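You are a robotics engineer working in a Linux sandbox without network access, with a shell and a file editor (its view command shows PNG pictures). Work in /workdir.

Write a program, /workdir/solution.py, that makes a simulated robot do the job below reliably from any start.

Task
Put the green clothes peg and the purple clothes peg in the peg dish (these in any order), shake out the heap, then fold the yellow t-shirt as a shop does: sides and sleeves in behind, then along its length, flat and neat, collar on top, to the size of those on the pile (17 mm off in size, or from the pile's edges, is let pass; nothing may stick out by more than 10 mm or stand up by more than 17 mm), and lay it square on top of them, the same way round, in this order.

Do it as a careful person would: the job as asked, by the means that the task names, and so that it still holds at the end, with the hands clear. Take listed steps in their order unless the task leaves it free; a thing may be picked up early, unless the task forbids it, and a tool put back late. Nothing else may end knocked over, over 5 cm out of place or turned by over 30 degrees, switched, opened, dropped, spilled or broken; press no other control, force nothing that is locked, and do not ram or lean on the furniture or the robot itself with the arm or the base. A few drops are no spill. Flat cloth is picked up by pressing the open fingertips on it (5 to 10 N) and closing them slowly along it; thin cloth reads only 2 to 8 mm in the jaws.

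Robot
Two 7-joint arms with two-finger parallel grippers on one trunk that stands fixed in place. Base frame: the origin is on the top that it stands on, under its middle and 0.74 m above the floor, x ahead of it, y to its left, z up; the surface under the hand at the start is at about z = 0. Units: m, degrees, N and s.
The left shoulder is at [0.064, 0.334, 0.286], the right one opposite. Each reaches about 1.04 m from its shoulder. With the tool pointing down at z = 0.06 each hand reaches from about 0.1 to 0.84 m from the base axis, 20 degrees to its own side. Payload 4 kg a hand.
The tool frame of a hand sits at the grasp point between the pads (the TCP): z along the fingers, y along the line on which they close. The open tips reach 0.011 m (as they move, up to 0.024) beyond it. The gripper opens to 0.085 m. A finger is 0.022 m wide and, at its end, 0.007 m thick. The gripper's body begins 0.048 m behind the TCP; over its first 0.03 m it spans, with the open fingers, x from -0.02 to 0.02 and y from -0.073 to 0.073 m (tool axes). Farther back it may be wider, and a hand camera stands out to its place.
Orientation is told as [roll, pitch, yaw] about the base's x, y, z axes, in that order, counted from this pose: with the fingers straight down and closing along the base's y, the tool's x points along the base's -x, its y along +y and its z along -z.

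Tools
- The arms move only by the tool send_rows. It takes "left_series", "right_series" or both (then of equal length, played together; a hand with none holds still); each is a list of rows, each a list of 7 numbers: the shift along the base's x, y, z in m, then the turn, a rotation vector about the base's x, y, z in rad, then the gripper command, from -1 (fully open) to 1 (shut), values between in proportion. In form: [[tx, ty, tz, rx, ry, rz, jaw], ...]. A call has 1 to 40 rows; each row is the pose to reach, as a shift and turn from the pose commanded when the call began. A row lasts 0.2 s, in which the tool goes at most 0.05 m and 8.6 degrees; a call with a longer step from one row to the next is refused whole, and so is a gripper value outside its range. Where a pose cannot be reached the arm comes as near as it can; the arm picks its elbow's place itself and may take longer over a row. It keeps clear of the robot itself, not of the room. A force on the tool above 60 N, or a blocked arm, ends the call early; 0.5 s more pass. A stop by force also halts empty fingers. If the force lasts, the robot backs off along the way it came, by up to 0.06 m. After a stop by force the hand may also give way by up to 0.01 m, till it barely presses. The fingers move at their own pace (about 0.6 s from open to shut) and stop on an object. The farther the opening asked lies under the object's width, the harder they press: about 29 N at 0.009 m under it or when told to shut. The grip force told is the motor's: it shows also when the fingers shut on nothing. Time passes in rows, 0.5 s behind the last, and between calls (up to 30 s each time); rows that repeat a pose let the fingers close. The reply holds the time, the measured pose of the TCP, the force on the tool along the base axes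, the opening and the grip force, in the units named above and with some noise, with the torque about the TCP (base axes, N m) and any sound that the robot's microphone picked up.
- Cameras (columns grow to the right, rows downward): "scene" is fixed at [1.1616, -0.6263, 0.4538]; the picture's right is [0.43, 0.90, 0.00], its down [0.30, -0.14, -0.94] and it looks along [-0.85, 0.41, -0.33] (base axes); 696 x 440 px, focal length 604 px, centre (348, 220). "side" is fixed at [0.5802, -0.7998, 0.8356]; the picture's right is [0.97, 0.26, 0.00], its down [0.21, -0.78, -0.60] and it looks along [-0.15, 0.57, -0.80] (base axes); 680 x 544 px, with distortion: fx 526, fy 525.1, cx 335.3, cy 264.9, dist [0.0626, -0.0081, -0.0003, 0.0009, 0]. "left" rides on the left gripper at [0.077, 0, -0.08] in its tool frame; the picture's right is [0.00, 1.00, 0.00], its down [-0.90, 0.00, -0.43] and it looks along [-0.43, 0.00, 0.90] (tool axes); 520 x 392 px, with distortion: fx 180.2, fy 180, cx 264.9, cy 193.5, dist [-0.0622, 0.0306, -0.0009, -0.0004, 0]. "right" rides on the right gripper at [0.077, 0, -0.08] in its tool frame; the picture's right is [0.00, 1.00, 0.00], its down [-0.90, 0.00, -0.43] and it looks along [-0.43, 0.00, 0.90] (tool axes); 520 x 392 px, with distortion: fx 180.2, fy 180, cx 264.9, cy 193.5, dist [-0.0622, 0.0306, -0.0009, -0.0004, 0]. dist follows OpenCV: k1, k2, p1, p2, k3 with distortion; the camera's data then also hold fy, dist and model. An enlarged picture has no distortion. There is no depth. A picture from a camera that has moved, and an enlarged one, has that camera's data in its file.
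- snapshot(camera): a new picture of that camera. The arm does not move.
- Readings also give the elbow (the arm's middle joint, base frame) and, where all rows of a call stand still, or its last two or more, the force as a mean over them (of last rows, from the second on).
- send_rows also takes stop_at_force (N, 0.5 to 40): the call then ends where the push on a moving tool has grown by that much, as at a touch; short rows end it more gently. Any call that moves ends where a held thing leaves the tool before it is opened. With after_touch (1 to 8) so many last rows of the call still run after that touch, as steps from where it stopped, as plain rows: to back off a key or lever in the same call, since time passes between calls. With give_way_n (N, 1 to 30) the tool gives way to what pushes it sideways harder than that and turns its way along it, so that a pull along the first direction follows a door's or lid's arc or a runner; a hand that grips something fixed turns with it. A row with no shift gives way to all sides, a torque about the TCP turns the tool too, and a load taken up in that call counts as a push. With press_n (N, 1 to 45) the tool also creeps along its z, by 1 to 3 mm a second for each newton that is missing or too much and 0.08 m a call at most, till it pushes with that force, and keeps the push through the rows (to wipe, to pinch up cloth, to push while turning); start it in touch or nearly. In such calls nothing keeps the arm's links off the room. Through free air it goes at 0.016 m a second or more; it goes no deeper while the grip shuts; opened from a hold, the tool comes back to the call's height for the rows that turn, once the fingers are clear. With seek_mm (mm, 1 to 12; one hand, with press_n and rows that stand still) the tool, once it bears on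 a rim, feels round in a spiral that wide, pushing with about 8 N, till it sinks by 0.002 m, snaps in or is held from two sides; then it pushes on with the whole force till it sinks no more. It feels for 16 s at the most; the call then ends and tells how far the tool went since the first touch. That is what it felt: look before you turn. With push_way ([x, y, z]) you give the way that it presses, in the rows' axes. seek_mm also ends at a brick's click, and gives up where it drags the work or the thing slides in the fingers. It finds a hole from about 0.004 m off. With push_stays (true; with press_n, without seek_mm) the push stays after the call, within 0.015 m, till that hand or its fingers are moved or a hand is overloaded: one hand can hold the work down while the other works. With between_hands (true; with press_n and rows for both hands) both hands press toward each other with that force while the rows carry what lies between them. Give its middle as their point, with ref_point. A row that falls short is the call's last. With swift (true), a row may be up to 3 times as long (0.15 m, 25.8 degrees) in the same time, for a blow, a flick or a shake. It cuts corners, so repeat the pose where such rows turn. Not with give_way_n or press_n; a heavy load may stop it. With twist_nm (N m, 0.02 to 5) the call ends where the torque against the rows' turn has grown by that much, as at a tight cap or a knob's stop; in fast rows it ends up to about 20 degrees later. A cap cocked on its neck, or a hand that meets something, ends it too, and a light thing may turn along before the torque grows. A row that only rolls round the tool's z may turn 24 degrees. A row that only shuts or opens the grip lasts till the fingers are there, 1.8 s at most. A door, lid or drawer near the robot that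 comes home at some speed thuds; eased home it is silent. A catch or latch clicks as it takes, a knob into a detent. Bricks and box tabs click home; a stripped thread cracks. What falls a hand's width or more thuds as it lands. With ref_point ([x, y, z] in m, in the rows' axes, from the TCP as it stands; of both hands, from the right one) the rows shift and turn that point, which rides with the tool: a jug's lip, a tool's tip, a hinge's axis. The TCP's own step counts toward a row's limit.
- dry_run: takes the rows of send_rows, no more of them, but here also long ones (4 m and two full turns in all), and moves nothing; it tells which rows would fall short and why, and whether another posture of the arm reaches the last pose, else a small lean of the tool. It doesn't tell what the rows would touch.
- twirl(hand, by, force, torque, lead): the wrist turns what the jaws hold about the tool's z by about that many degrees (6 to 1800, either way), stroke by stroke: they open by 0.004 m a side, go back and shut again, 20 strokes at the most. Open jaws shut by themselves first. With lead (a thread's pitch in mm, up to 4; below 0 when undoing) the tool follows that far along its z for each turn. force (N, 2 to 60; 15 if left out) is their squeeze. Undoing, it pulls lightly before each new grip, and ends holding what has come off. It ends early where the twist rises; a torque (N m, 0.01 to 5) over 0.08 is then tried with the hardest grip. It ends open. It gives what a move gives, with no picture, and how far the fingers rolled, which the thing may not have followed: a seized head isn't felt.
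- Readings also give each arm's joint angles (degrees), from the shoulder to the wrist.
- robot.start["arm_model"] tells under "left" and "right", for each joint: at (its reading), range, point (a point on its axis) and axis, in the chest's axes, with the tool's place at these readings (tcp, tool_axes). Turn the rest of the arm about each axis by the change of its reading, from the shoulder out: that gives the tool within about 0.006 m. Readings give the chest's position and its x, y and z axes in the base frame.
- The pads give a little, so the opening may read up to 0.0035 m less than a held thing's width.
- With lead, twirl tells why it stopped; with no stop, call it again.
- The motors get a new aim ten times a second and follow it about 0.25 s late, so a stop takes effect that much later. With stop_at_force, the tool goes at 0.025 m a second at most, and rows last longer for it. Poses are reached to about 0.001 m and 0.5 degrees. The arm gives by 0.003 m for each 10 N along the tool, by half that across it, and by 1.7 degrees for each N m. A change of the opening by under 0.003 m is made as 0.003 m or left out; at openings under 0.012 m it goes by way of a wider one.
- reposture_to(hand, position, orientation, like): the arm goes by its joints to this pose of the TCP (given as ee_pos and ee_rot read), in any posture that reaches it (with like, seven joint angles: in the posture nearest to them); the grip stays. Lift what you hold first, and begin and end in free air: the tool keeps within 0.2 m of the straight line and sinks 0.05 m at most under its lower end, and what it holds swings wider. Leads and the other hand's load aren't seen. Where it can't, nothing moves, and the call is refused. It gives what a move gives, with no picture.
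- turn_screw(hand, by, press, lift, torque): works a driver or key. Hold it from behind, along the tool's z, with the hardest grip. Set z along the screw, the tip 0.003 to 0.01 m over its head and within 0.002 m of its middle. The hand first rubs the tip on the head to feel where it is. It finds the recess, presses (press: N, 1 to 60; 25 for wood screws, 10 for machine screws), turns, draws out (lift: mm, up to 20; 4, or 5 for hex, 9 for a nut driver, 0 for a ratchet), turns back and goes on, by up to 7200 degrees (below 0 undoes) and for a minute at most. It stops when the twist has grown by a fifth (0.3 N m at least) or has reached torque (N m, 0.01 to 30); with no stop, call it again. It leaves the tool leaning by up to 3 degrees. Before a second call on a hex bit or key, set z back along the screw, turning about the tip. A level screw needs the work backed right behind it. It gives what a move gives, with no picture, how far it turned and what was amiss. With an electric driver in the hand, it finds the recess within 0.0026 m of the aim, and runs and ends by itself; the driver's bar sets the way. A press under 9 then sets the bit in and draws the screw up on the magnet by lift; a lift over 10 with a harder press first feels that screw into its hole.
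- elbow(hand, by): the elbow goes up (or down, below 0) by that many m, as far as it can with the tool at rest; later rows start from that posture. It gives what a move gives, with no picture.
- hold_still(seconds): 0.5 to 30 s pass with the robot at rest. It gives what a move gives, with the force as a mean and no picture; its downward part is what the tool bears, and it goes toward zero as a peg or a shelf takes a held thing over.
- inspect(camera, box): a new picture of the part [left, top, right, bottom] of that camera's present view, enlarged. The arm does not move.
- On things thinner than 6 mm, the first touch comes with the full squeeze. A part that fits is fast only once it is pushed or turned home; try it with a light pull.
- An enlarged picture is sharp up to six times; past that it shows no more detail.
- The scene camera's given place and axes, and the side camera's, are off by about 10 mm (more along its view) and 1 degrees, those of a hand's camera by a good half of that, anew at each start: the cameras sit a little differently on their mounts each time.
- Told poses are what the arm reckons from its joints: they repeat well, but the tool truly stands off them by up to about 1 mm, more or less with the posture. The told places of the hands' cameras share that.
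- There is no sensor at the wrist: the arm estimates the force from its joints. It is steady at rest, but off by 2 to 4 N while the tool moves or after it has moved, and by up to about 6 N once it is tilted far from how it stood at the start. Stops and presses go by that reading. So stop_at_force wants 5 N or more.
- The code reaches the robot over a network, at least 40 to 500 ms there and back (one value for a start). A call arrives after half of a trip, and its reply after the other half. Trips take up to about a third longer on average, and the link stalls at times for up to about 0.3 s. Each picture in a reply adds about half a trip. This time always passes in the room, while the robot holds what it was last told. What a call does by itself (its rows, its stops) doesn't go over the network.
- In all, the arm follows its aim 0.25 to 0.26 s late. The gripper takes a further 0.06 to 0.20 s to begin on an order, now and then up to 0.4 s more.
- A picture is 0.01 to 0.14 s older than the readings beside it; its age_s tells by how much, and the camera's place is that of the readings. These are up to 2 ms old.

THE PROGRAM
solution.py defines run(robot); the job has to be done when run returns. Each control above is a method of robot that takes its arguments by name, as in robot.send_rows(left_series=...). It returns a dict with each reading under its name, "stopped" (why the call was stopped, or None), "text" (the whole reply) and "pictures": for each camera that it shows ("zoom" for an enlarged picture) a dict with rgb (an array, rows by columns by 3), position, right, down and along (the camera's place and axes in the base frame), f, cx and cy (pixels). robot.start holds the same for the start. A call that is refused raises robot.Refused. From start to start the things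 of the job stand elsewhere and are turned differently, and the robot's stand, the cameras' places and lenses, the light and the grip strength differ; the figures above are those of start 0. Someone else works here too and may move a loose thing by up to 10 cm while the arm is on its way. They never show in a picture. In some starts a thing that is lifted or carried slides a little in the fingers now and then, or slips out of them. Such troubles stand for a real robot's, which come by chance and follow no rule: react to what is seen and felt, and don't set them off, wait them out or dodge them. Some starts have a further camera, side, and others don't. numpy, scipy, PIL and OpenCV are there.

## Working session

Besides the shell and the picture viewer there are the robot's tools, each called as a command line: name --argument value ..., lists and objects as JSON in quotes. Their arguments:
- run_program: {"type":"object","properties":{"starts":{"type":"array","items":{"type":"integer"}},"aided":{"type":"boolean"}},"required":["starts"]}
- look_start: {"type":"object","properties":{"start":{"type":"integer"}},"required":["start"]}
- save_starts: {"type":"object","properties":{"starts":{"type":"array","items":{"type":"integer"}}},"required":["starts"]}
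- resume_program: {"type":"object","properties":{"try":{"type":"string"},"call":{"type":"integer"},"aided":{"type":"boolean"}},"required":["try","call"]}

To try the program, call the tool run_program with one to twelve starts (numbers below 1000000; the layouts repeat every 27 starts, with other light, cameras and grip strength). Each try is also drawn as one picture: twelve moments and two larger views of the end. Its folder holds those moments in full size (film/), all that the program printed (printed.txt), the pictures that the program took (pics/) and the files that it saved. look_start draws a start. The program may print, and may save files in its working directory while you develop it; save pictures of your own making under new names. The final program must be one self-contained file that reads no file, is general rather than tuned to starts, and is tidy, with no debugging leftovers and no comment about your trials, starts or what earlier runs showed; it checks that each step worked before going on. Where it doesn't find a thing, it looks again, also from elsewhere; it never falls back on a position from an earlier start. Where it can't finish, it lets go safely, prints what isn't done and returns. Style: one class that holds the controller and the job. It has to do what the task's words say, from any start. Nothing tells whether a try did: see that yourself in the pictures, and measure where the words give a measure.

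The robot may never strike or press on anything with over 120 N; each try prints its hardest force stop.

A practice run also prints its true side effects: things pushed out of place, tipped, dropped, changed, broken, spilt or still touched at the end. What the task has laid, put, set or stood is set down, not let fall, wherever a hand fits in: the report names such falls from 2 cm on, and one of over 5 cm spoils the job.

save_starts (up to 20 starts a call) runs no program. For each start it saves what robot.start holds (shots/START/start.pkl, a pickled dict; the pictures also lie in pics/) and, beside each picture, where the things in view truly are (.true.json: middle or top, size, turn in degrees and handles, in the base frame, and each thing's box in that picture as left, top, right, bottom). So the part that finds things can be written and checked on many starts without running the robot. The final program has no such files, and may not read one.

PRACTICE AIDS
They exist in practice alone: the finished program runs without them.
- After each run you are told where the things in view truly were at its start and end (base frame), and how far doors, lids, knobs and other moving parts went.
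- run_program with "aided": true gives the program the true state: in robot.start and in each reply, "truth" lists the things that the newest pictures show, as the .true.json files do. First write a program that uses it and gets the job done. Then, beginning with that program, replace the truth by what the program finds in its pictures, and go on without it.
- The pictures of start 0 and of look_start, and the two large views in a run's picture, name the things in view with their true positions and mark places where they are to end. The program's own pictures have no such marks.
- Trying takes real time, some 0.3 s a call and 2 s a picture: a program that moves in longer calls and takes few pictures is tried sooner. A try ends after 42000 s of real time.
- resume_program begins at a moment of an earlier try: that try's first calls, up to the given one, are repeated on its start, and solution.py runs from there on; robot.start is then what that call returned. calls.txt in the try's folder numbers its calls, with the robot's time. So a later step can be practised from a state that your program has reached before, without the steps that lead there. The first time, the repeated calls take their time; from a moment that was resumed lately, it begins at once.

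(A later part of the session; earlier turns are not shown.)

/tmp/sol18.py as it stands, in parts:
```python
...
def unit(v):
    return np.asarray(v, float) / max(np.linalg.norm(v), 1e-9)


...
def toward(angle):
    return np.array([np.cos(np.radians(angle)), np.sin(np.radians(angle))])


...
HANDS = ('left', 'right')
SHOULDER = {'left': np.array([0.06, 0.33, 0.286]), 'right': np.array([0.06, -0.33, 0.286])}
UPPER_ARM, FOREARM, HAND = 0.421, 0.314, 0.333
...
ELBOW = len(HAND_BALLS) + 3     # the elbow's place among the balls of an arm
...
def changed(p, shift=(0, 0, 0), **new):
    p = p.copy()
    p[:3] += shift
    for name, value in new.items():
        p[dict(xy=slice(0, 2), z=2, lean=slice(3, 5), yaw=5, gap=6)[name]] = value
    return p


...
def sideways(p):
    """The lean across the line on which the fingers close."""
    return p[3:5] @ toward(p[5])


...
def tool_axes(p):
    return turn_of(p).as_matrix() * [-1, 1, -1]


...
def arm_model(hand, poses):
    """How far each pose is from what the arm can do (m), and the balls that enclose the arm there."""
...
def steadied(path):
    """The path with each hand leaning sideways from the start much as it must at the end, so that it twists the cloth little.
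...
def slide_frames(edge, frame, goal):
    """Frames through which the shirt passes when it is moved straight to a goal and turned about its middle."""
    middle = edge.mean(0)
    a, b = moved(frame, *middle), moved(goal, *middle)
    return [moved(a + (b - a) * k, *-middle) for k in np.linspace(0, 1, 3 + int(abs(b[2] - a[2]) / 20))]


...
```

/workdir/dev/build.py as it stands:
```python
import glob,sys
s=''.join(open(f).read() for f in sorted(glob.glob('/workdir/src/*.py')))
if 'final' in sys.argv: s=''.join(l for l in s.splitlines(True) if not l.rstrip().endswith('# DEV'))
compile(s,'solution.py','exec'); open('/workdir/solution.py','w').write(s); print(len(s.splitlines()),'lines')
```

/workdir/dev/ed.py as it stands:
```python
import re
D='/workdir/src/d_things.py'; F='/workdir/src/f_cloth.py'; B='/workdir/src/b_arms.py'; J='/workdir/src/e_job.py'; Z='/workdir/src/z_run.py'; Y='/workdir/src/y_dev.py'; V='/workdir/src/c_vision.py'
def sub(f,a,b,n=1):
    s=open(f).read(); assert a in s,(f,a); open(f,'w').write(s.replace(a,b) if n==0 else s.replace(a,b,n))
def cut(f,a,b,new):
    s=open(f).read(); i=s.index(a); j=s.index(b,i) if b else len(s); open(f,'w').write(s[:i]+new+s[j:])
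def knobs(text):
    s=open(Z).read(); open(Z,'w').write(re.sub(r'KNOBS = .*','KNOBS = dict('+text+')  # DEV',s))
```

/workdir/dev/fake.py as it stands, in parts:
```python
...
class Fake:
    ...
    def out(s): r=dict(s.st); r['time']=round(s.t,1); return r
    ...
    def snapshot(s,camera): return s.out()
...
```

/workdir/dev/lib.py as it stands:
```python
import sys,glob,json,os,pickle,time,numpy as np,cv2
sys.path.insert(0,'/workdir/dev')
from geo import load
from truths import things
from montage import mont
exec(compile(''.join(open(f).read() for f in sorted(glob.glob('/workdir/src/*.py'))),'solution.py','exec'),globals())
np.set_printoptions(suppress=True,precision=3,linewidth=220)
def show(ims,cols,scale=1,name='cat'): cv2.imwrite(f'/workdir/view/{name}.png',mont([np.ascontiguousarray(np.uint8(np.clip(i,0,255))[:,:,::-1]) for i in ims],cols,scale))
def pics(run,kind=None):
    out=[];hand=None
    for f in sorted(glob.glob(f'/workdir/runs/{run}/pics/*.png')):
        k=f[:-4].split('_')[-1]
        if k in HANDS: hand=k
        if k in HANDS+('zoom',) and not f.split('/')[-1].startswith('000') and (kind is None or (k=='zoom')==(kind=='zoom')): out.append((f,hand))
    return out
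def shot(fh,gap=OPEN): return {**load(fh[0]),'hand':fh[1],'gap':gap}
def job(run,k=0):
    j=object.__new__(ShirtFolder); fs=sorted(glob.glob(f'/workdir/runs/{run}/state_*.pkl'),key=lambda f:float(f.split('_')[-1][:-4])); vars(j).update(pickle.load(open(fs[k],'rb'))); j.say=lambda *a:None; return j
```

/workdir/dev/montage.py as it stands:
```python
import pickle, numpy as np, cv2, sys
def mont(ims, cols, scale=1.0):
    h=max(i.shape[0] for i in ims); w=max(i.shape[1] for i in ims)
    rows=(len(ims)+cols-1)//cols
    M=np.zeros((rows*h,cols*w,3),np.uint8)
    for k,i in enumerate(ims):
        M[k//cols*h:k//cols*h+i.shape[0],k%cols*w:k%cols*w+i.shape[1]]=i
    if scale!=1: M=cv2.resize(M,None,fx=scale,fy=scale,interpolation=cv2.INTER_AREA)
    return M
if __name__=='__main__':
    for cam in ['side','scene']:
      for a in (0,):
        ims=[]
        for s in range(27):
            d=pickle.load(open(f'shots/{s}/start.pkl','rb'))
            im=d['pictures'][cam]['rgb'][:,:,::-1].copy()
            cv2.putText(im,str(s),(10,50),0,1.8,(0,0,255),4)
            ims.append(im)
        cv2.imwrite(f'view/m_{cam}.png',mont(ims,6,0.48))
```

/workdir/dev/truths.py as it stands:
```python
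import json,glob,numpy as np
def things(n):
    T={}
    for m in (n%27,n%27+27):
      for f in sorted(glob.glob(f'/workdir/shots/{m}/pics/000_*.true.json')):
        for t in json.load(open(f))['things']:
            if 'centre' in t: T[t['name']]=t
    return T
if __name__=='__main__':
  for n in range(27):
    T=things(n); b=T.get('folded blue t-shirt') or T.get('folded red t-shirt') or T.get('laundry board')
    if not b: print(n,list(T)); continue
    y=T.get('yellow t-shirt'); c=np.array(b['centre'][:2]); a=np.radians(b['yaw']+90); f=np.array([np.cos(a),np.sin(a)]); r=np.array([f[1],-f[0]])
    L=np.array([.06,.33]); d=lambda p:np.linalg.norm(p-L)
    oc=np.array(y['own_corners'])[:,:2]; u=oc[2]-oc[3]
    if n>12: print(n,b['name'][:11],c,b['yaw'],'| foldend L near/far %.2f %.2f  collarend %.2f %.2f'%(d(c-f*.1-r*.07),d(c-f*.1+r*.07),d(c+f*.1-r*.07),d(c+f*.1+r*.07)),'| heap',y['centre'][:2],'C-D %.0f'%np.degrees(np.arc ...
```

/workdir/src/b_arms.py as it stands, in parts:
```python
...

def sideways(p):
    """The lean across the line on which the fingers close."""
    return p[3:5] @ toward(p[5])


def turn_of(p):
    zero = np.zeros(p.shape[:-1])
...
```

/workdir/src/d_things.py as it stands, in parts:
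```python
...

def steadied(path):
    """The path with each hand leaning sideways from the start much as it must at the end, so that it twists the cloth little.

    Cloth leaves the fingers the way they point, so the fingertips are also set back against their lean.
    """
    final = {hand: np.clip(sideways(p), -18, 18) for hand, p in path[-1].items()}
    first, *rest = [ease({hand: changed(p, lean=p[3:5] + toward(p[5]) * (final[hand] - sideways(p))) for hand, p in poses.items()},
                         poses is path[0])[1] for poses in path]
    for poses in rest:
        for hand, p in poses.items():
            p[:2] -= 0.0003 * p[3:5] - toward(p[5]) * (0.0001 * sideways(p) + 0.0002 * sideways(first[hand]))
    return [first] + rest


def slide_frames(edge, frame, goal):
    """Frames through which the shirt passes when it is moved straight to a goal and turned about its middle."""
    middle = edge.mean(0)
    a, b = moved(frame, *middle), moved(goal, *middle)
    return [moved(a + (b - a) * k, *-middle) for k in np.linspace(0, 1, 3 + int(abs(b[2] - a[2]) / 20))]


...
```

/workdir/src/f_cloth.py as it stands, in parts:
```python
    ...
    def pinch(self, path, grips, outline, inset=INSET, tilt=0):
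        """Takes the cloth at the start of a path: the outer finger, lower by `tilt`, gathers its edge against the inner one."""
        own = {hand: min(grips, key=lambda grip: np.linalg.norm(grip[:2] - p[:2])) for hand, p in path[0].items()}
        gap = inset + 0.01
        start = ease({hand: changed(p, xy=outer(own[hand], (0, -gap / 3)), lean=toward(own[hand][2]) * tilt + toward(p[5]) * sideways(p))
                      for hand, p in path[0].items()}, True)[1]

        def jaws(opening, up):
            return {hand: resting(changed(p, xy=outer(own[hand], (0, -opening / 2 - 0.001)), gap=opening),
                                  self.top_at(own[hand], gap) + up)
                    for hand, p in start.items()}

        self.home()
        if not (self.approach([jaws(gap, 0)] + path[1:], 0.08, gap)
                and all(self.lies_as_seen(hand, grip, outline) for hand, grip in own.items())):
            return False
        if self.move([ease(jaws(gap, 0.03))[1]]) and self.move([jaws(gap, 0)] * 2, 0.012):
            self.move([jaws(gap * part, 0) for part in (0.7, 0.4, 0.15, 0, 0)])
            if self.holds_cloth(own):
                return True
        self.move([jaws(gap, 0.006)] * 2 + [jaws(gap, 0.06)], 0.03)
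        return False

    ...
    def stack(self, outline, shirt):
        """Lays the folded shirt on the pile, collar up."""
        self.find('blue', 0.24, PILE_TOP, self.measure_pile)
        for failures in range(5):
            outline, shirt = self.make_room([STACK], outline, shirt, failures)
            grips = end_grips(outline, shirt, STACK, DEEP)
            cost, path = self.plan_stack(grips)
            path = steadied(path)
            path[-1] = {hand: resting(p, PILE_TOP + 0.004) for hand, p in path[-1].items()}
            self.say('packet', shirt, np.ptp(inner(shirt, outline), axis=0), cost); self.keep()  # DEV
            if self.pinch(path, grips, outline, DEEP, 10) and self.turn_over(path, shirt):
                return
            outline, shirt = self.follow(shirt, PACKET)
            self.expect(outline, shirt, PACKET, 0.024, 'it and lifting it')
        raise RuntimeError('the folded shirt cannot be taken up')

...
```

run_program --starts '[47,29,53]' --aided true

```text
start 47: the program ran to its end; ended at 45 s after 13 calls; force stops 0; side effects: none; picture: runs/018_start47/film.png
truly, at the start (base frame, m): green clothes peg middle [0.097, -0.642, 0.018], turned -66.0 degrees; peg dish top [0.212, -0.704, 0.016], turned 144.0 degrees; purple clothes peg middle [0.154, -0.649, 0.018], turned 129.0 degrees; yellow t-shirt middle [0.545, -0.288, 0.032], its own corners (two of the hem, then the upper outer ends) [[0.49, -0.346, 0.001], [0.537, -0.29, 0.001], [0.648, -0.327, 0.001], [0.452, -0.269, 0.001]], the middle of its top edge [0.622, -0.248, 0.005], 21% lying open; peg dish middle [0.212, -0.704, 0.027], turned -36.0 degrees; laundry board middle [0.243, -0.566, 0.006], turned -36.0 degrees; folded blue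 t-shirt middle [0.275, -0.525, 0.043], turned -35.0 degrees; folded red t-shirt middle [0.275, -0.513, 0.022], turned -37.0 degrees
truly, at the end (base frame, m): green clothes peg middle [0.097, -0.642, 0.018], turned -66.0 degrees; peg dish top [0.212, -0.704, 0.016], turned 144.0 degrees; purple clothes peg middle [0.154, -0.649, 0.018], turned 129.0 degrees; yellow t-shirt middle [0.545, -0.288, 0.032], its own corners (two of the hem, then the upper outer ends) [[0.49, -0.346, 0.001], [0.537, -0.29, 0.001], [0.648, -0.327, 0.001], [0.452, -0.269, 0.001]], the middle of its top edge [0.622, -0.248, 0.005], 21% lying open; folded blue t-shirt middle [0.275, -0.525, 0.043], turned -35.0 degrees; folded red t-shirt middle [0.275, -0.513, 0.022], turned -37.0 degrees
True time: 33.8
left_ee_pos: [0.1904, -0.5355, 0.1661]
left_ee_rot: [43.1, 16.2, 152.1]
left_wrist_force: [0.4, 0.6, -0.2]
left_moment: [0.02, 0.26, -0.15]
left_finger_gap: 0.0241
left_grasp_force: 0.0
left_joint angles: [69.8, 63.5, -15.5, 45.3, -13.0, 31.9, -28.8]
left_elbow: [0.195, -0.021, 0.4749]
right_ee_pos: [0.2758, -0.6337, 0.161]
right_ee_rot: [0.1, -0.1, 145.7]
right_wrist_force: [0.8, 0.0, -0.5]
right_moment: [-0.05, 0.23, 0.12]
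right_finger_gap: 0.0241
right_grasp_force: 0.1
right_joint angles: [-20.6, 23.5, 45.6, 114.1, -21.3, 51.0, 43.1]
right_elbow: [0.218, -0.397, 0.6701]
left joints allow a turn about the tool's z of: [240.0, -170.0]
right joints allow a turn about the tool's z of: [80.0, -230.0]
chest position: [0.0001, 0.0001, 0.2859]
chest axes: [[1.0, 0.0, 0.0], [0.0, 1.0, 0.0], [0.0, 0.0, 1.0]]
time: 43.3
left_ee_pos: [0.3995, 0.2997, 0.3509]
left_ee_rot: [-0.1, -0.1, 179.6]
left_wrist_force: [-0.6, -0.1, 0.8]
left_moment: [0.15, -0.31, 0.1]
left_finger_gap: 0.0853
left_grasp_force: 0.1
left_joint angles: [74.2, 26.9, 103.6, 95.8, -26.0, 91.0, 30.8]
left_elbow: [0.126, 0.1449, 0.6581]
right_ee_pos: [0.3999, -0.3003, 0.351]
right_ee_rot: [-0.1, 0.1, -179.9]
right_wrist_force: [-0.7, -0.3, 0.2]
right_moment: [0.01, -0.05, 0.08]
right_finger_gap: 0.0847
right_grasp_force: 0.1
right_joint angles: [25.3, 3.6, 22.3, 94.8, -1.5, 81.7, -2.7]
right_elbow: [0.089, -0.323, 0.7061]
chest position: [0.0001, 0.0001, 0.2859]
chest axes: [[1.0, 0.0, 0.0], [0.0, 1.0, 0.0], [0.0, 0.0, 1.0]]
time: 45.2
left_ee_pos: [0.3997, 0.2998, 0.3511]
left_ee_rot: [-0.1, -0.1, 179.6]
left_wrist_force: [-0.7, 0.1, 0.7]
left_moment: [0.2, -0.15, 0.1]
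left_finger_gap: 0.0853
left_grasp_force: 0.0
left_joint angles: [70.4, 7.3, 74.9, 95.6, -7.0, 82.6, 5.7]
left_elbow: [0.0891, 0.277, 0.7022]
left hand out of reach, approached as far as the arm can: row 1
right_ee_pos: [0.3999, -0.3003, 0.351]
right_ee_rot: [-0.1, 0.1, -179.8]
right_wrist_force: [-0.9, -0.2, 0.2]
right_moment: [-0.01, -0.1, 0.09]
right_finger_gap: 0.0847
right_grasp_force: 0.2
right_joint angles: [25.3, 3.6, 22.3, 94.8, -1.5, 81.7, -2.7]
right_elbow: [0.089, -0.323, 0.7061]
chest position: [0.0001, 0.0001, 0.2859]
chest axes: [[1.0, 0.0, 0.0], [0.0, 1.0, 0.0], [0.0, 0.0, 1.0]]

start 29: the program ran to its end; ended at 57 s after 25 calls; force stops 0; side effects: none; picture: runs/018_start29/film.png
truly, at the start (base frame, m): green clothes peg middle [0.277, -0.633, 0.021], turned -41.0 degrees; peg dish top [0.391, -0.733, 0.016], turned 139.0 degrees; purple clothes peg middle [0.314, -0.666, 0.021], turned -41.0 degrees; yellow t-shirt middle [0.688, -0.235, 0.032], its own corners (two of the hem, then the upper outer ends) [[0.624, -0.282, 0.001], [0.681, -0.235, 0.001], [0.784, -0.29, 0.001], [0.6, -0.201, 0.001]], the middle of its top edge [0.771, -0.207, 0.005], 21% lying open; peg dish middle [0.391, -0.733, 0.027], turned -41.0 degrees; laundry board middle [0.434, -0.598, 0.006], turned -41.0 degrees; folded blue t-shirt middle [0.47, -0.56, 0.043], turned -41.0 degrees; folded red t-shirt middle [0.473, -0.55, 0.022], turned -42.0 degrees
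truly, at the end (base frame, m): green clothes peg middle [0.277, -0.633, 0.021], turned -41.0 degrees; peg dish top [0.391, -0.733, 0.016], turned 139.0 degrees; purple clothes peg middle [0.314, -0.666, 0.021], turned -41.0 degrees; yellow t-shirt middle [0.688, -0.235, 0.032], its own corners (two of the hem, then the upper outer ends) [[0.624, -0.282, 0.001], [0.681, -0.235, 0.001], [0.784, -0.29, 0.001], [0.6, -0.201, 0.001]], the middle of its top edge [0.771, -0.207, 0.005], 21% lying open; folded blue t-shirt middle [0.47, -0.56, 0.043], turned -41.0 degrees; folded red t-shirt middle [0.473, -0.55, 0.022], turned -42.0 degrees
False time: 49.5
left_ee_pos: [0.3164, -0.2067, 0.2654]
left_ee_rot: [0.0, 17.9, 135.3]
left_wrist_force: [2.3, -0.1, 1.4]
left_moment: [0.01, 0.32, 0.0]
left_finger_gap: 0.024
left_grasp_force: 0.1
left_joint angles: [100.6, 76.6, 125.2, 79.2, 89.2, -110.6, -154.1]
left_elbow: [-0.0, -0.0759, 0.379]
right_ee_pos: [0.3914, -0.2831, 0.2306]
right_ee_rot: [-0.2, -29.8, 134.6]
right_wrist_force: [0.8, 0.9, 1.9]
right_moment: [-0.17, -0.17, 0.02]
right_finger_gap: 0.024
right_grasp_force: 0.0
right_joint angles: [-19.0, 26.0, -15.2, 97.0, -12.9, 80.8, -36.8]
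right_elbow: [0.231, -0.3949, 0.6651]
left joints allow a turn about the tool's z of: [330.0, -20.0]
right joints allow a turn about the tool's z of: [160.0, -300.0]
chest position: [0.0001, 0.0001, 0.2858]
chest axes: [[1.0, 0.0, 0.0], [0.0, 1.0, 0.0], [0.0, 0.0, 1.0]]
time: 54.3
left_ee_pos: [0.3993, 0.3004, 0.351]
left_ee_rot: [0.1, -0.1, 179.9]
left_wrist_force: [0.5, 0.0, 2.9]
left_moment: [-0.03, -0.01, 0.08]
left_finger_gap: 0.0852
left_grasp_force: 0.1
left_joint angles: [61.6, 48.0, 121.5, 95.6, 138.0, -108.9, -125.2]
left_elbow: [0.2241, 0.0588, 0.563]
right_ee_pos: [0.3997, -0.2997, 0.3509]
right_ee_rot: [-0.1, -0.2, 180.0]
right_wrist_force: [0.0, 0.1, 0.8]
right_moment: [0.16, -0.2, -0.16]
right_finger_gap: 0.0848
right_grasp_force: 0.1
right_joint angles: [-16.3, 5.2, -23.4, 93.4, 2.0, 82.0, -7.2]
right_elbow: [0.093, -0.346, 0.705]
chest position: [0.0001, 0.0001, 0.2858]
chest axes: [[1.0, 0.0, 0.0], [0.0, 1.0, 0.0], [0.0, 0.0, 1.0]]
time: 56.8
left_ee_pos: [0.3994, 0.3003, 0.351]
left_ee_rot: [0.2, 0.0, 180.0]
left_wrist_force: [-0.9, 0.4, 0.9]
left_moment: [-0.17, -0.18, 0.08]
left_finger_gap: 0.0852
left_grasp_force: 0.1
left_joint angles: [76.0, 11.0, 85.5, 95.8, 168.8, -83.5, -169.2]
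left_elbow: [0.092, 0.249, 0.6981]
left hand out of reach, approached as far as the arm can: row 1
right_ee_pos: [0.3997, -0.2996, 0.3509]
right_ee_rot: [-0.1, -0.2, 180.0]
right_wrist_force: [0.0, 0.0, 0.6]
right_moment: [0.17, -0.19, -0.15]
right_finger_gap: 0.0848
right_grasp_force: 0.0
right_joint angles: [-16.3, 5.2, -23.4, 93.4, 2.0, 82.0, -7.2]
right_elbow: [0.093, -0.346, 0.705]
chest position: [0.0001, 0.0001, 0.2858]
chest axes: [[1.0, 0.0, 0.0], [0.0, 1.0, 0.0], [0.0, 0.0, 1.0]]

start 53: the program ran to its end; ended at 50 s after 13 calls; force stops 0; side effects: none; picture: runs/018_start53/film.png
truly, at the start (base frame, m): green clothes peg middle [0.252, -0.296, 0.018], turned 133.0 degrees; peg dish top [0.422, -0.315, 0.016], turned 169.0 degrees; purple clothes peg middle [0.322, -0.296, 0.021], turned -11.0 degrees; yellow t-shirt middle [0.297, 0.238, 0.032], its own corners (two of the hem, then the upper outer ends) [[0.313, 0.16, 0.001], [0.295, 0.23, 0.001], [0.388, 0.3, 0.001], [0.229, 0.172, 0.001]], the middle of its top edge [0.308, 0.324, 0.005], 21% lying open; peg dish middle [0.422, -0.315, 0.027], turned -11.0 degrees; folded blue t-shirt middle [0.402, -0.127, 0.043], turned -10.0 degrees; laundry board middle [0.39, -0.177, 0.006], turned -11.0 degrees; folded red t-shirt middle [0.408, -0.12, 0.022], turned -12.0 degrees
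truly, at the end (base frame, m): green clothes peg middle [0.252, -0.296, 0.018], turned 133.0 degrees; peg dish top [0.422, -0.315, 0.016], turned 169.0 degrees; purple clothes peg middle [0.322, -0.296, 0.021], turned -11.0 degrees; yellow t-shirt middle [0.288, 0.23, 0.028], its own corners (two of the hem, then the upper outer ends) [[0.311, 0.158, 0.001], [0.295, 0.23, 0.002], [0.388, 0.302, 0.001], [0.229, 0.172, 0.001]], the middle of its top edge [0.307, 0.324, 0.006], 20% lying open; peg dish middle [0.422, -0.315, 0.027], turned -11.0 degrees; folded blue t-shirt middle [0.402, -0.127, 0.043], turned -10.0 degrees; laundry board middle [0.39, -0.177, 0.006], turned -11.0 degrees; folded red t-shirt middle [0.408, -0.12, 0.022], turned -12.0 degrees
True time: 39.4
left_ee_pos: [0.3292, -0.201, 0.1642]
left_ee_rot: [0.2, 18.1, 171.3]
left_wrist_force: [-2.7, -2.5, -2.7]
left_moment: [0.21, -0.52, 0.22]
left_finger_gap: 0.024
left_grasp_force: 0.1
left_joint angles: [56.6, 42.8, -26.7, 78.3, 40.2, 60.8, -86.9]
left_elbow: [0.2209, 0.0969, 0.597]
right_ee_pos: [0.4556, -0.2263, 0.163]
right_ee_rot: [-0.1, -12.0, 171.1]
right_wrist_force: [1.3, 0.1, -0.8]
right_moment: [-0.1, 0.21, 0.01]
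right_finger_gap: 0.024
right_grasp_force: 0.0
right_joint angles: [-0.9, 32.0, -18.5, 94.7, 5.0, 65.7, -27.3]
right_elbow: [0.2811, -0.3389, 0.6439]
left joints allow a turn about the tool's z of: [280.0, -140.0]
right joints allow a turn about the tool's z of: [170.0, -260.0]
chest position: [0.0, -0.0002, 0.286]
chest axes: [[1.0, 0.0, 0.0], [0.0, 1.0, 0.0], [0.0, 0.0, 1.0]]
time: 46.6
left_ee_pos: [0.4001, 0.2997, 0.3515]
left_ee_rot: [0.1, 0.2, -179.8]
left_wrist_force: [-2.2, -1.6, -2.0]
left_moment: [0.03, -0.31, -0.02]
left_finger_gap: 0.0853
left_grasp_force: 0.1
left_joint angles: [-57.0, 28.2, -94.3, 92.7, 28.2, 89.4, -38.2]
left_elbow: [0.1549, 0.4991, 0.6601]
right_ee_pos: [0.3995, -0.2999, 0.3509]
right_ee_rot: [-0.3, 0.0, 180.0]
right_wrist_force: [0.2, 1.2, -0.5]
right_moment: [-0.26, 0.11, -0.09]
right_finger_gap: 0.0848
right_grasp_force: 0.1
right_joint angles: [-12.3, 4.7, -18.5, 93.8, 1.3, 81.7, -6.4]
right_elbow: [0.0909, -0.343, 0.705]
chest position: [0.0, -0.0002, 0.286]
chest axes: [[1.0, 0.0, 0.0], [0.0, 1.0, 0.0], [0.0, 0.0, 1.0]]
time: 49.4
left_ee_pos: [0.3999, 0.2997, 0.3516]
left_ee_rot: [0.1, 0.2, -179.8]
left_wrist_force: [-2.3, -1.5, -0.4]
left_moment: [0.03, -0.29, 0.02]
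left_finger_gap: 0.0853
left_grasp_force: 0.0
left_joint angles: [-34.7, 6.8, -44.4, 93.2, 4.8, 81.8, -10.3]
left_elbow: [0.093, 0.362, 0.7039]
left hand out of reach, approached as far as the arm can: row 1
right_ee_pos: [0.3995, -0.2999, 0.3509]
right_ee_rot: [-0.3, 0.0, 180.0]
right_wrist_force: [0.2, 1.3, -0.5]
right_moment: [-0.25, 0.11, -0.07]
right_finger_gap: 0.0848
right_grasp_force: 0.1
right_joint angles: [-12.3, 4.7, -18.5, 93.8, 1.3, 81.7, -6.4]
right_elbow: [0.0909, -0.343, 0.705]
chest position: [0.0, -0.0002, 0.286]
chest axes: [[1.0, 0.0, 0.0], [0.0, 1.0, 0.0], [0.0, 0.0, 1.0]]
```

```bash
cd /workdir; cp /tmp/sol18.py solution.py; for n in 29 47 53; do echo == $n; sed 's/  */ /g' runs/018_start$n/log.txt | cut -c1-560; done
```

```text
== 29
[55s t=20.6] go 13 l [0.329, -0.05, 0.069, 25.007, -25.897, 133.998, 0.0] F[-0.5, 0.6, 0.8] g0.0 J[45, 32, -20, 137, 141, 30, -152] r [0.448, -0.174, 0.08, -4.168, 4.316, 133.998, 0.0] F[0.0, 0.7, 0.4] g0.0 J[15, 31, -2, 105, -6, 45, -58]
[64s t=23.1] turn_over 3 l [0.318, -0.119, 0.1, 12.503, -12.948, 133.998, 0.0] F[0.5, 0.0, 1.5] g0.0 J[100, 39, 56, 109, 129, -37, -151] r [0.404, -0.207, 0.1, -8.336, 8.632, 133.998, 0.0] F[0.1, 0.6, 0.9] g0.0 J[6, 27, -4, 111, -10, 48, -49]
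[76s t=26.8] turn_over 15 l [0.5, -0.421, 0.285, 24.642, -36.066, 140.288, 0.0] F[-1.3, 0.3, 2.2] g0.0 J[80, 62, 75, 43, 105, -59, -176] r [0.594, -0.504, 0.285, 0.0, 0.0, 140.288, 0.0] F[0.2, 0.1, -0.4] g0.0 J[-16, 36, 5, 54, -3, 89, -19]
[76s t=26.8] elbow left 0.0722585046862052
[80s t=27.8] turn_over 0 l [0.5, -0.421, 0.285, 24.642, -36.066, 140.288, 0.0] F[-1.2, -0.2, 2.4] g0.0 J[81, 62, 75, 44, 105, -58, -175]
[80s t=27.8] elbow right 0.0010892467874497047
[88s t=30.5] turn_over 14 l [0.393, -0.552, 0.068, 7.085, -47.814, 140.288, 0.0] F[0.4, 0.8, 1.8] g0.0 J[83, 67, 90, 44, 92, -64, -175] r [0.478, -0.645, 0.062, 15.973, 19.232, 140.288, 0.0] F[0.0, 0.1, 0.8] g0.0 J[-16, 36, 5, 59, -3, 85, -18] SHORT [[0.4879, -0.4107, 0.2917], [0.59, -0.5089, 0.2882]] ['left_joint angles: [83.1, 67.9, 90.4, 44.3, 92.6, -64.6, -175.6]', 'left hand out of reach, approached as far as the arm can: row 1 (row 1: joint 7 at its end (1 is at the shoulder); short by 0.011 m and 2.0 degrees)', 'right_joint angles: [-16.6, 36.0, 5
[88s t=30.5] elbow left 0.10527665575840278
[91s t=31.5] move 0 l [0.498, -0.424, 0.274, 25.503, -34.696, 140.271, 0.0] F[-0.3, 0.9, 1.3] g0.0 J[83, 67, 88, 44, 94, -63, -175]
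[91s t=31.5] elbow right 0.001071710469900733
[94s t=32.3] move 14 l [0.393, -0.552, 0.068, 7.085, -47.814, 140.288, 0.0] F[0.5, 0.2, 0.5] g0.0 J[83, 67, 88, 45, 94, -62, -175] r [0.478, -0.645, 0.062, 15.973, 19.232, 140.288, 0.0] F[0.8, 0.8, 0.8] g0.0 J[-16, 35, 5, 61, -3, 83, -18] SHORT [[0.4872, -0.4115, 0.2882], [0.5886, -0.5112, 0.2789]] ['left_joint angles: [83.6, 67.5, 88.3, 45.1, 94.6, -62.9, -175.1]', 'left hand out of reach, approached as far as the arm can: row 1 (row 1: joint 7 at its end (1 is at the shoulder); short by 0.012 m and 2.0 degrees)', 'right_joint angles: [-16.4, 35.9, 5.2,
[94s t=32.3] elbow left 0.10244453779708457
[97s t=33.2] move 0 l [0.497, -0.425, 0.271, 25.993, -34.806, 140.063, 0.0] F[0.5, 0.2, 0.2] g0.0 J[83, 67, 88, 45, 94, -62, -175]
[97s t=33.2] elbow right 0.0006244040634547643
[100s t=34.1] move 13 l [0.393, -0.552, 0.068, 7.085, -47.814, 140.288, 0.0] F[0.3, 0.4, 1.6] g0.0 J[83, 69, 92, 44, 91, -64, -175] r [0.478, -0.645, 0.062, 15.973, 19.232, 140.288, 0.0] F[0.2, 1.3, 1.7] g0.0 J[-16, 35, 5, 63, -3, 81, -18] SHORT [[0.4857, -0.4122, 0.2862], [0.587, -0.5129, 0.2685]] ['left_joint angles: [83.9, 69.1, 92.2, 44.8, 91.7, -64.6, -175.5]', 'left hand out of reach, approached as far as the arm can: row 1 (row 1: joint 7 at its end (1 is at the shoulder); short by 0.026 m and 4.0 degrees)', 'right_joint angles: [-16.6, 35.8, 5.3,
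[110s t=37.1] turn_over 11 l [0.29, -0.211, 0.26, 12.691, -12.763, 134.837, 0.0] F[-0.2, -1.1, 1.8] g0.0 J[106, 58, 102, 71, 112, -92, -162] r [0.376, -0.298, 0.26, -8.461, 8.509, 134.837, 0.0] F[0.3, -0.2, 1.9] g0.0 J[-3, 9, 0, 101, -8, 77, -39] SHORT [[0.301, -0.2222, 0.3087], [0.3792, -0.3019, 0.2836]] ['left_joint angles: [106.7, 58.3, 102.5, 71.8, 112.3, -92.8, -162.9]', "left hand out of reach, approached as far as the arm can: row 11 (row 11: the arm would meet the robot's body; short by 0.034 m and 0.0 degrees)", 'right_joint angles: [-3.0, 9.9, 
[110s t=37.1] elbow left 0.1517276599299755
[114s t=38.0] move 0 l [0.306, -0.228, 0.286, 12.602, -12.713, 135.369, 0.0] F[-0.1, -1.0, 1.5] g0.0 J[106, 58, 102, 71, 112, -92, -162]
[114s t=38.0] elbow right 0.0004533366378046688
[119s t=39.3] move 11 l [0.356, -0.079, 0.013, 20.839, -21.581, 133.998, 0.0] F[0.1, -0.8, 1.7] g0.0 J[106, 58, 102, 71, 112, -92, -162] r [0.442, -0.168, 0.009, -4.168, 4.316, 133.998, 0.0] F[0.5, 0.4, 1.8] g0.0 J[-9, 10, -8, 100, -6, 77, -41] SHORT [[0.3012, -0.2223, 0.3087], [0.381, -0.3023, 0.2834]] ['left_joint angles: [106.7, 58.3, 102.5, 71.7, 112.3, -92.8, -162.9]', "left hand out of reach, approached as far as the arm can: row 1 (row 1: the arm would meet the robot's body; short by 0.035 m and 1.0 degrees)", 'right_joint angles: [-9.8, 10.4, -8.
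[119s t=39.3] elbow left 0.1516448627774707
[122s t=40.2] move 0 l [0.306, -0.228, 0.286, 12.602, -12.713, 135.369, 0.0] F[-0.1, -0.9, 1.4] g0.0 J[106, 58, 102, 71, 112, -92, -162]
[122s t=40.2] elbow right 0.0002712457169938842
[127s t=41.5] move 11 l [0.356, -0.079, 0.013, 20.839, -21.581, 133.998, 0.0] F[0.0, -1.1, 1.7] g0.0 J[106, 58, 102, 71, 112, -92, -162] r [0.442, -0.168, 0.009, -4.168, 4.316, 133.998, 0.0] F[0.5, -0.7, 0.6] g0.0 J[-12, 10, -13, 103, -6, 74, -43] SHORT [[0.3012, -0.2223, 0.3087], [0.3716, -0.2941, 0.2716]] ['left_joint angles: [106.7, 58.3, 102.5, 71.7, 112.3, -92.9, -162.9]', "left hand out of reach, approached as far as the arm can: row 1 (row 1: the arm would meet the robot's body; short by 0.034 m and 0.0 degrees)", 'right_joint angles: [-12.9, 10.1
[138s t=45.4] release 10 l [0.322, -0.212, 0.177, 12.81, -12.646, 135.369, 0.024] F[0.1, -2.0, 1.6] g0.024 J[97, 89, 133, 86, 76, -117, -154] r [0.384, -0.275, 0.154, -16.917, 17.024, 134.821, 0.024] F[1.1, 1.1, 0.5] g0.024 J[-16, 26, -14, 105, -10, 66, -37]
[141s t=46.2] release 9 l [0.322, -0.212, 0.008, 12.81, -12.646, 135.369, 0.024] F[0.5, -0.3, 2.8] g0.024 J[97, 91, 133, 87, 74, -117, -154] r [0.384, -0.275, 0.009, -16.917, 17.024, 134.821, 0.024] F[1.1, 0.7, 1.0] g0.024 J[-16, 28, -14, 106, -10, 64, -37] SHORT [[0.3171, -0.2069, 0.1855], [0.3909, -0.282, 0.1583]] ['left_joint angles: [97.6, 91.5, 133.2, 87.4, 74.9, -117.1, -154.2]', "left hand out of reach, approached as far as the arm can: row 1 (row 1: the arm would meet the robot's body; short by 0.006 m and 0.0 degrees)", 'right_joint angles: [-16
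[141s t=46.2] elbow left 0.3664323309841237
[143s t=47.1] move 0 l [0.322, -0.212, 0.163, 12.888, -12.709, 135.4, 0.024] F[0.3, -0.2, 2.7] g0.024 J[97, 91, 133, 87, 74, -117, -154]
[143s t=47.1] elbow right 0.0025595378616760645
[146s t=48.0] move 9 l [0.322, -0.212, 0.008, 12.81, -12.646, 135.369, 0.024] F[0.5, -0.1, 2.9] g0.024 J[97, 91, 133, 87, 74, -117, -154] r [0.384, -0.275, 0.009, -16.917, 17.024, 134.821, 0.024] F[0.2, -0.7, 1.5] g0.024 J[-16, 29, -14, 106, -10, 63, -36] SHORT [[0.317, -0.207, 0.1857], [0.3902, -0.2816, 0.1511]] ['left_joint angles: [97.7, 91.5, 133.2, 87.3, 74.9, -117.1, -154.2]', "left hand out of reach, approached as far as the arm can: row 1 (row 1: the arm would meet the robot's body; short by 0.012 m and 0.0 degrees)", 'right_joint angles: [-16.0,
[150s t=49.5] release 4 l [0.322, -0.212, 0.244, 12.794, -12.661, 135.3, 0.024] F[2.3, -0.1, 1.4] g0.024 J[100, 76, 125, 79, 89, -110, -154] r [0.384, -0.275, 0.21, -20.849, 21.292, 134.579, 0.024] F[0.8, 0.9, 1.9] g0.024 J[-19, 26, -15, 97, -12, 80, -36]
[160s t=53.0] go 14 l [0.4, 0.3, 0.34, 0.0, 0.0, 180.0, 0.085] F[0.2, -0.7, 1.1] g0.0852 J[67, 39, 113, 95, 144, -100, -135] r [0.4, -0.3, 0.34, 0.0, 0.0, 180.0, 0.085] F[-0.1, 0.2, 0.6] g0.0848 J[-16, 5, -23, 93, 2, 82, -7]
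== 47
[46s t=18.0] go 17 l [0.343, 0.073, 0.063, -13.348, -36.601, 78.823, 0.0] F[1.5, -0.4, 2.0] g0.0 J[-11, 42, -29, 122, -39, 31, 125] r [0.31, -0.097, 0.08, -0.0, -0.0, 78.823, 0.0] F[0.1, 1.2, 0.5] g0.0 J[35, 23, -9, 122, 6, 34, -150]
[53s t=19.8] turn_over 4 l [0.279, 0.03, 0.1, -2.809, -14.219, 78.823, 0.0] F[1.4, 0.4, 0.0] g0.0 J[41, 19, -1, 125, -24, 28, 79] r [0.257, -0.089, 0.1, -3.56, 12.935, 78.823, 0.0] F[0.9, 1.8, 0.9] g0.0 J[17, 16, -23, 132, -12, 26, -130]
[61s t=22.6] turn_over 10 l [0.227, -0.091, 0.285, 3.896, -19.868, 101.094, 0.0] F[2.5, 0.9, 1.4] g0.0 J[56, 6, -9, 103, -4, 50, 15] r [0.25, -0.21, 0.285, -2.281, 11.634, 101.094, 0.0] F[1.8, 1.7, 0.8] g0.0 J[15, -12, 1, 118, -12, 74, -89]
[71s t=25.2] turn_over 10 l [0.3, -0.386, 0.285, 6.757, -26.426, 145.636, 0.0] F[0.4, 0.2, 0.7] g0.0 J[69, 43, -1, 48, -1, 61, -35] r [0.395, -0.462, 0.285, 1.82, 13.292, 145.636, 0.0] F[1.2, 1.4, -0.1] g0.0 J[-11, 12, 27, 95, -17, 81, 7]
[71s t=25.2] elbow left 0.0011139686148382566
[71s t=25.2] elbow right 0.0013025126511199137
[88s t=30.2] turn_over 13 l [0.205, -0.527, 0.065, -7.843, -37.148, 145.636, 0.0] F[0.0, -0.6, -1.1] g0.0 J[70, 68, -12, 43, -11, 36, -29] r [0.293, -0.609, 0.062, 14.111, 20.637, 145.636, 0.0] F[1.4, -0.6, 1.6] g0.0 J[-49, 38, 27, 110, -41, 60, 70]
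[93s t=32.2] release 7 l [0.188, -0.552, 0.069, -2.075, -34.924, 145.636, 0.024] F[3.0, -0.2, 1.0] g0.0241 J[77, 72, -4, 31, -7, 42, -39] r [0.276, -0.634, 0.058, 0.0, 0.0, 145.636, 0.024] F[0.1, 1.0, 1.5] g0.0241 J[-28, 32, 37, 119, -31, 38, 52]
[99s t=33.8] release 4 l [0.188, -0.552, 0.149, -8.848, -44.83, 145.636, 0.024] F[0.4, 0.6, -0.2] g0.0241 J[69, 63, -15, 45, -13, 31, -28] r [0.276, -0.634, 0.138, 0.0, 0.0, 145.636, 0.024] F[0.8, 0.0, -0.5] g0.0241 J[-20, 23, 45, 114, -21, 51, 43]
[114s t=39.2] go 23 l [0.4, 0.3, 0.34, 0.0, 0.0, 180.0, 0.085] F[-1.6, 0.1, 0.7] g0.0853 J[11, 3, 6, 94, 0, 81, -4] r [0.4, -0.3, 0.34, 0.0, 0.0, 180.0, 0.085] F[-0.8, -0.3, 0.2] g0.0847 J[25, 3, 22, 94, -1, 81, -2]
== 53
[81s t=22.6] go 16 l [0.291, 0.262, 0.054, -12.625, -35.786, 89.003, 0.0] F[-2.9, -0.7, -0.7] g0.0 J[-27, 37, -5, 129, -34, 46, 144] r [0.287, 0.062, 0.078, 0.209, 11.998, 89.003, 0.0] F[1.0, 1.4, -0.5] g0.0 J[45, 29, -12, 113, 0, 27, -146]
[138s t=24.3] turn_over 3 l [0.238, 0.196, 0.1, -12.207, -11.789, 89.003, 0.0] F[-0.8, -1.7, -2.2] g0.0 J[20, 13, 7, 136, -24, 41, 97] r [0.233, 0.078, 0.1, 0.313, 17.997, 89.003, 0.0] F[1.2, 0.3, -1.6] g0.0 J[47, 24, -17, 120, -1, 19, -151]
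[173s t=27.3] turn_over 10 l [0.217, 0.143, 0.285, 3.357, -11.184, 116.373, 0.0] F[-3.7, 0.0, -1.8] g0.0 J[19, -17, -14, 120, -12, 67, 33] r [0.267, 0.038, 0.285, -6.0, 16.509, 116.373, 0.0] F[-0.3, -0.3, -0.3] g0.0 J[28, 10, -23, 98, -12, 63, -110]
[184s t=30.3] turn_over 10 l [0.368, 0.004, 0.285, 17.784, -2.781, 171.112, 0.0] F[-4.1, -1.7, -1.1] g0.0 J[27, 12, -35, 97, 24, 62, -62] r [0.484, -0.014, 0.285, -11.856, 1.854, 171.112, 0.0] F[-0.1, 2.5, -1.2] g0.0 J[22, 40, -23, 51, 6, 98, -49]
[184s t=30.3] elbow left 0.0034569988988554234
[184s t=30.3] elbow right 0.006561505985797189
[202s t=35.4] turn_over 13 l [0.341, -0.173, 0.063, 13.864, 10.99, 171.112, 0.0] F[-3.0, -2.0, 0.2] g0.0 J[58, 54, -24, 68, 38, 71, -82] r [0.456, -0.196, 0.064, -7.066, 32.482, 171.112, 0.0] F[0.3, -0.8, 0.6] g0.0 J[-30, 46, -36, 107, -10, 41, 0]
[209s t=37.6] release 7 l [0.337, -0.202, 0.061, 17.784, -2.781, 171.112, 0.024] F[-1.9, -2.7, -0.7] g0.024 J[58, 48, -22, 82, 44, 51, -92] r [0.451, -0.226, 0.06, -11.856, 1.854, 171.112, 0.024] F[1.1, -0.6, -0.9] g0.024 J[0, 39, -17, 99, 7, 53, -28]
[214s t=39.4] release 4 l [0.337, -0.202, 0.141, 17.784, -2.781, 171.112, 0.024] F[-2.7, -2.5, -2.7] g0.024 J[56, 42, -26, 78, 40, 60, -86] r [0.451, -0.226, 0.14, -11.856, 1.854, 171.112, 0.024] F[1.3, 0.1, -0.8] g0.024 J[0, 32, -18, 94, 5, 65, -27]
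[224s t=43.3] go 15 l [0.4, 0.3, 0.34, 0.0, 0.0, 180.0, 0.085] F[-3.4, -2.4, -1.4] g0.0853 J[-14, 4, -20, 93, 1, 81, -6] r [0.4, -0.3, 0.34, 0.0, 0.0, 180.0, 0.085] F[0.0, 1.3, -0.5] g0.0848 J[-12, 4, -18, 93, 1, 81, -6]
```

```bash
cd /workdir/dev; cat > flips.py <<'E'
from lib import *
import re
def poses(l):
    return {m[0]:(np.array(eval(m[1])),np.array(eval(m[2])),float(m[3]),eval(m[4])) for m in re.findall(r' ([lr]) (\[[^\]]*\]) F(\[[^\]]*\]) g([0-9.]*) J(\[[^\]]*\])',l)}
def inplane(hand,p):
    a=tool_axes(p)[:,2]; b=arm_model(hand,p[None])[1][0]; e=b[ELBOW,:3]; w=p[:3]-HAND*a; f=unit(w-e); o=w-SHOULDER[hand]; n=unit([-o[1],o[0],0]); return np.degrees(np.arctan2(np.cross(f,a)@n,f@a)),np.degrees(np.arcsin(a@n))
N=0;allb=[]
for run in sys.argv[1:]:
    for l in open(f'/workdir/runs/{run}/log.txt'):
        for h,(p,F,g,J) in poses(l).items():
            N+=1; b=inplane(HANDS[h=='r'],p); allb.append(b[0])
            if b[0]<6 or J[5]<8 or abs(J[4])>75: print(run,l.split(']')[0],l.split(']')[1].split()[0],h,p[:6].round(2).tolist(),J,np.int32(b),'SHORT'*('SHORT' in l))
print(N,np.percentile(allb,(0,1,5,50)))
E
python3 flips.py $(ls ../runs | grep -E '^01[5-7]_') | cut -c1-170 | awk '{k=$1; c[k]++; if (c[k]<=6) print}'
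```

```text
015_start85 [2882s t=327.4 fold r [0.28, -0.06, 0.01, 24.19, 0.07, 299.91] [101, 41, 40, 138, 65, -2, -16] [ -1 -23] 
016_start144 [3027s t=351.8 fold r [0.22, 0.02, 0.02, 24.56, 12.72, 284.85] [116, 42, 44, 139, 30, -10, -11] [-10 -23] 
016_start144 [3088s t=354.0 release r [0.2, 0.01, 0.01, -7.69, 29.0, 284.85] [61, 40, 22, 143, 67, -43, -8] [-18  25] 
016_start144 [3114s t=355.7 release r [0.2, 0.01, 0.08, -15.02, 33.26, 284.85] [51, 28, 19, 138, 96, -45, -32] [ 4 35] 
016_start144 [3128s t=359.9 go r [0.32, 0.06, 0.23, -2.22, 7.69, 286.11] [72, 22, 30, 93, 159, -64, -109] [63  6] 
016_start144 [3141s t=363.1 dev_stereo r [0.26, 0.04, 0.23, -2.22, 7.69, 286.11] [81, 15, 30, 103, 163, -59, -118] [59  6] 
016_start144 [3153s t=367.1 go r [0.5, -0.18, 0.38, -1.53, 7.85, 281.0] [38, 22, 42, 67, 157, -96, -79] [95  7] 
016_start223 [2113s t=270.6 fold l [0.37, 0.27, 0.02, 5.29, -21.19, 209.96] [-38, 39, -34, 136, -8, 7, -10] [  8 -21] 
016_start223 [2869s t=371.5 pinch r [0.18, -0.04, 0.03, -14.07, 19.67, 118.46] [15, 36, -35, 137, -27, 7, -78] [ 7 24] 
016_start223 [2896s t=372.9 pinch r [0.18, -0.04, 0.0, -11.22, 14.4, 118.46] [28, 38, -25, 136, -28, 4, -82] [ 4 17] 
016_start223 [3285s t=411.6 pinch l [0.35, 0.2, 0.0, 8.56, 5.18, 301.18] [44, 33, 14, 136, 9, 6, -163] [7 9] 
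016_start31 [1822s t=277.2 release r [-0.0, -0.01, 0.01, -16.94, 17.0, 134.9] [63, 33, -17, 108, -15, 56, -115] [-18  19] SHORT
016_start31 [1838s t=278.1 move r [-0.0, -0.01, 0.01, -16.94, 17.0, 134.9] [63, 33, -17, 108, -15, 56, -115] [-18  19] SHORT
016_start48 [2289s t=249.8 release r [0.2, 0.04, 0.01, -5.74, 23.3, 283.84] [37, 39, -21, 135, 32, -9, 17] [-8 18] 
016_start48 [2305s t=250.6 release r [0.2, 0.04, 0.08, -5.74, 23.3, 283.84] [31, 39, -28, 133, 35, -3, 16] [ 8 18] SHORT
016_start48 [2318s t=251.4 move r [0.2, 0.04, 0.08, -5.74, 23.3, 283.84] [27, 39, -32, 132, 35, -1, 16] [ 8 18] SHORT
016_start48 [2331s t=252.3 go r [0.4, -0.3, 0.34, 0.0, 0.0, 180.0] [21, 37, -41, 131, 34, 5, 16] [83  0] SHORT
017_start47 [15413s t=1360.7 release l [0.21, 0.08, 0.01, -5.76, -10.53, 241.33] [32, 33, -16, 140, -31, 4, -76] [  3 -11] 
017_start55 [1435s t=251.9 release r [0.15, 0.35, 0.01, -11.19, 42.22, 268.9] [52, 58, -29, 98, 22, -8, 4] [-11  22] 
017_start55 [4840s t=452.2 release r [0.19, -0.06, 0.01, -5.48, 10.68, 117.17] [42, 32, -14, 139, -42, 4, -74] [ 2 10] 
4358 [-18.299  13.197  20.15   57.202]
```

```bash
cd /workdir/dev; cat > e18c.py <<'E'
from ed import *
cut(D,"def steadied(","def slide_frames(",'''def set_back(path):
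    """The path with the fingertips set back against their lean, since cloth leaves them the way they point."""
    def offset(p, first):
        across, first_across = p[3:5] @ toward(p[5]), first[3:5] @ toward(first[5])
        return 0.0003 * (p[3:5] - across * toward(p[5])) + 0.0002 * (across - first_across) * toward(p[5])

    return path[:1] + [{hand: changed(p, xy=p[:2] - offset(p, path[0][hand])) for hand, p in poses.items()} for poses in path[1:]]


''')
sub(B,'''def sideways(p):
    """The lean across the line on which the fingers close."""
    return p[3:5] @ toward(p[5])


''','')
sub(F," + toward(p[5]) * sideways(p))",")")
sub(F,"            path = steadied(path)\n","            path = set_back(path)\n")
E
python3 e18c.py; cat fake.py | head -40
```

```text
"""kinematic stand-in for the robot: checks that a script runs and that its rows are legal"""
import pickle,json,sys,os,runpy,numpy as np
from scipy.spatial.transform import Rotation as Rot
class Fake:
    class Refused(Exception): pass
    def __init__(s,n,**over):
        s.start=pickle.load(open(f'/workdir/shots/{n}/start.pkl','rb')); s.start['truth']=json.load(open(f'/workdir/shots/{n}/pics/000_side.true.json'))['things']; s.start.update(over)
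        s.st=dict(s.start); s.t=0
    def out(s): r=dict(s.st); r['time']=round(s.t,1); return r
    def send_rows(s,**k):
        for h in('left','right'):
            rows=k.get(h+'_series')
            if rows is None: continue
            assert 1<=len(rows)<=40
            R=np.array([[0]*7]+rows,float); m=3 if k.get('swift') else 1
            assert np.linalg.norm(np.diff(R[:,:3],axis=0),axis=1).max()<=0.05*m
            Q=Rot.from_rotvec(R[:,3:6]); assert np.degrees((Q[1:]*Q[:-1].inv()).magnitude()).max()<=8.6*m
            s.st[h+'_ee_pos']=np.round(s.st[h+'_ee_pos']+R[-1,:3],4).tolist()
            s.st[h+'_ee_rot']=(Q[-1]*Rot.from_euler('xyz',s.st[h+'_ee_rot'],degrees=True)).as_euler('xyz',degrees=True).tolist(); n=len(rows)
        s.t+=n*0.2+0.6; return s.out()
    def dry_run(s,**k): return dict(text='fine')
    def reposture_to(s,hand,position,orientation,like=None):
        s.st[hand+'_ee_pos']=position; s.st[hand+'_ee_rot']=orientation; s.st[hand+'_joint angles']=like; return s.out()
    def snapshot(s,camera): return s.out()
    def inspect(s,camera,box): r=s.out(); r['pictures']={'zoom':r['pictures'][camera]}; return r
    def hold_still(s,seconds): return s.out()
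if __name__=='__main__':
    for a in sys.argv[2:]:
        d=f'/tmp/x_start{a}'; os.makedirs(d,exist_ok=True); os.chdir(d)
        runpy.run_path('/workdir/solution.py')['run'](Fake(int(sys.argv[1])))
```

```bash
cd /workdir/dev; python3 - <<'E'
from ed import *
sub('/workdir/dev/fake.py',"    def snapshot(","    def elbow(s,hand,by): return s.out()\n    def snapshot(")
E
cd ..; python3 dev/build.py; cd dev; OMP_NUM_THREADS=1 timeout 560 python3 mock.py 2 20 19 15 2>&1 | tail -20 | cut -c1-400
```

```text
1564 lines
2 -45 ok 117s T157 S[(2.34, -135), (2.48, 45), (2.57, 150)] | lay 1.3 A-135 | lay 3.0 A-135 | e0.0 | fold 0.1 | e3.9 | SLIDE 1.8 89mm 0deg | e0.1 | fold 0.2 | e0.2 | fold 0.8 | release!6/7 l19 r2 o1 | release!0/5 l19 r2 o1 | e1.2 | Z 2.7
20 -45 ok 122s T138 S[(0.99, -135), (1.11, 150), (1.79, 60)] | lay 0.4 A-135 | lay 1.4 A-135 | e-0.1 | fold 0.1 | e0.6 | fold 0.2 | e0.0 | fold 0.6 | e0.5 | Z 2.0 | go!20/27 l38 r0 o0
15 -45 ok 99s T141 S[(0.26, -135), (0.64, -120), (0.95, 150)] | lay 1.2 A-135 | lay 0.6 A-135 | e-0.1 | fold 0.0 | e-0.0 | fold 0.1 | e-0.0 | fold 0.5 | e0.6 | Z 2.1 | go!20/27 l32 r0 o0 | turn_over!1/4 l19 r0 o0
19 -45 ok 120s T159 S[(1.75, -135), (2.28, 45), (2.28, 150)] | lay 0.5 A-135 | lay 2.3 A-135 | e-0.0 | fold 0.1 | e3.2 | SLIDE 1.4 85mm 0deg | go!4/49 l0 r0 o19 | e0.1 | fold 0.2 | e0.3 | fold 0.9 | release!7/8 l36 r0 o1 | release!0/6 l36 r0 o1 | go!2/10 l23 r0 o0 | e0.7 | Z 2.2
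```

```bash
cd /workdir; python3 dev/build.py; grep -n "KNOBS =" solution.py; tail -4 solution.py; ls runs | tail -4; rm -rf src_019; cp -r src src_019; python3 -m pyflakes solution.py 2>&1 | head
```

```text
1564 lines
1560:KNOBS = dict()  # DEV


def run(robot):
    ShirtFolder(robot).run()
017_start55
018_start29
018_start47
018_start53
python3.13: No module named pyflakes
```

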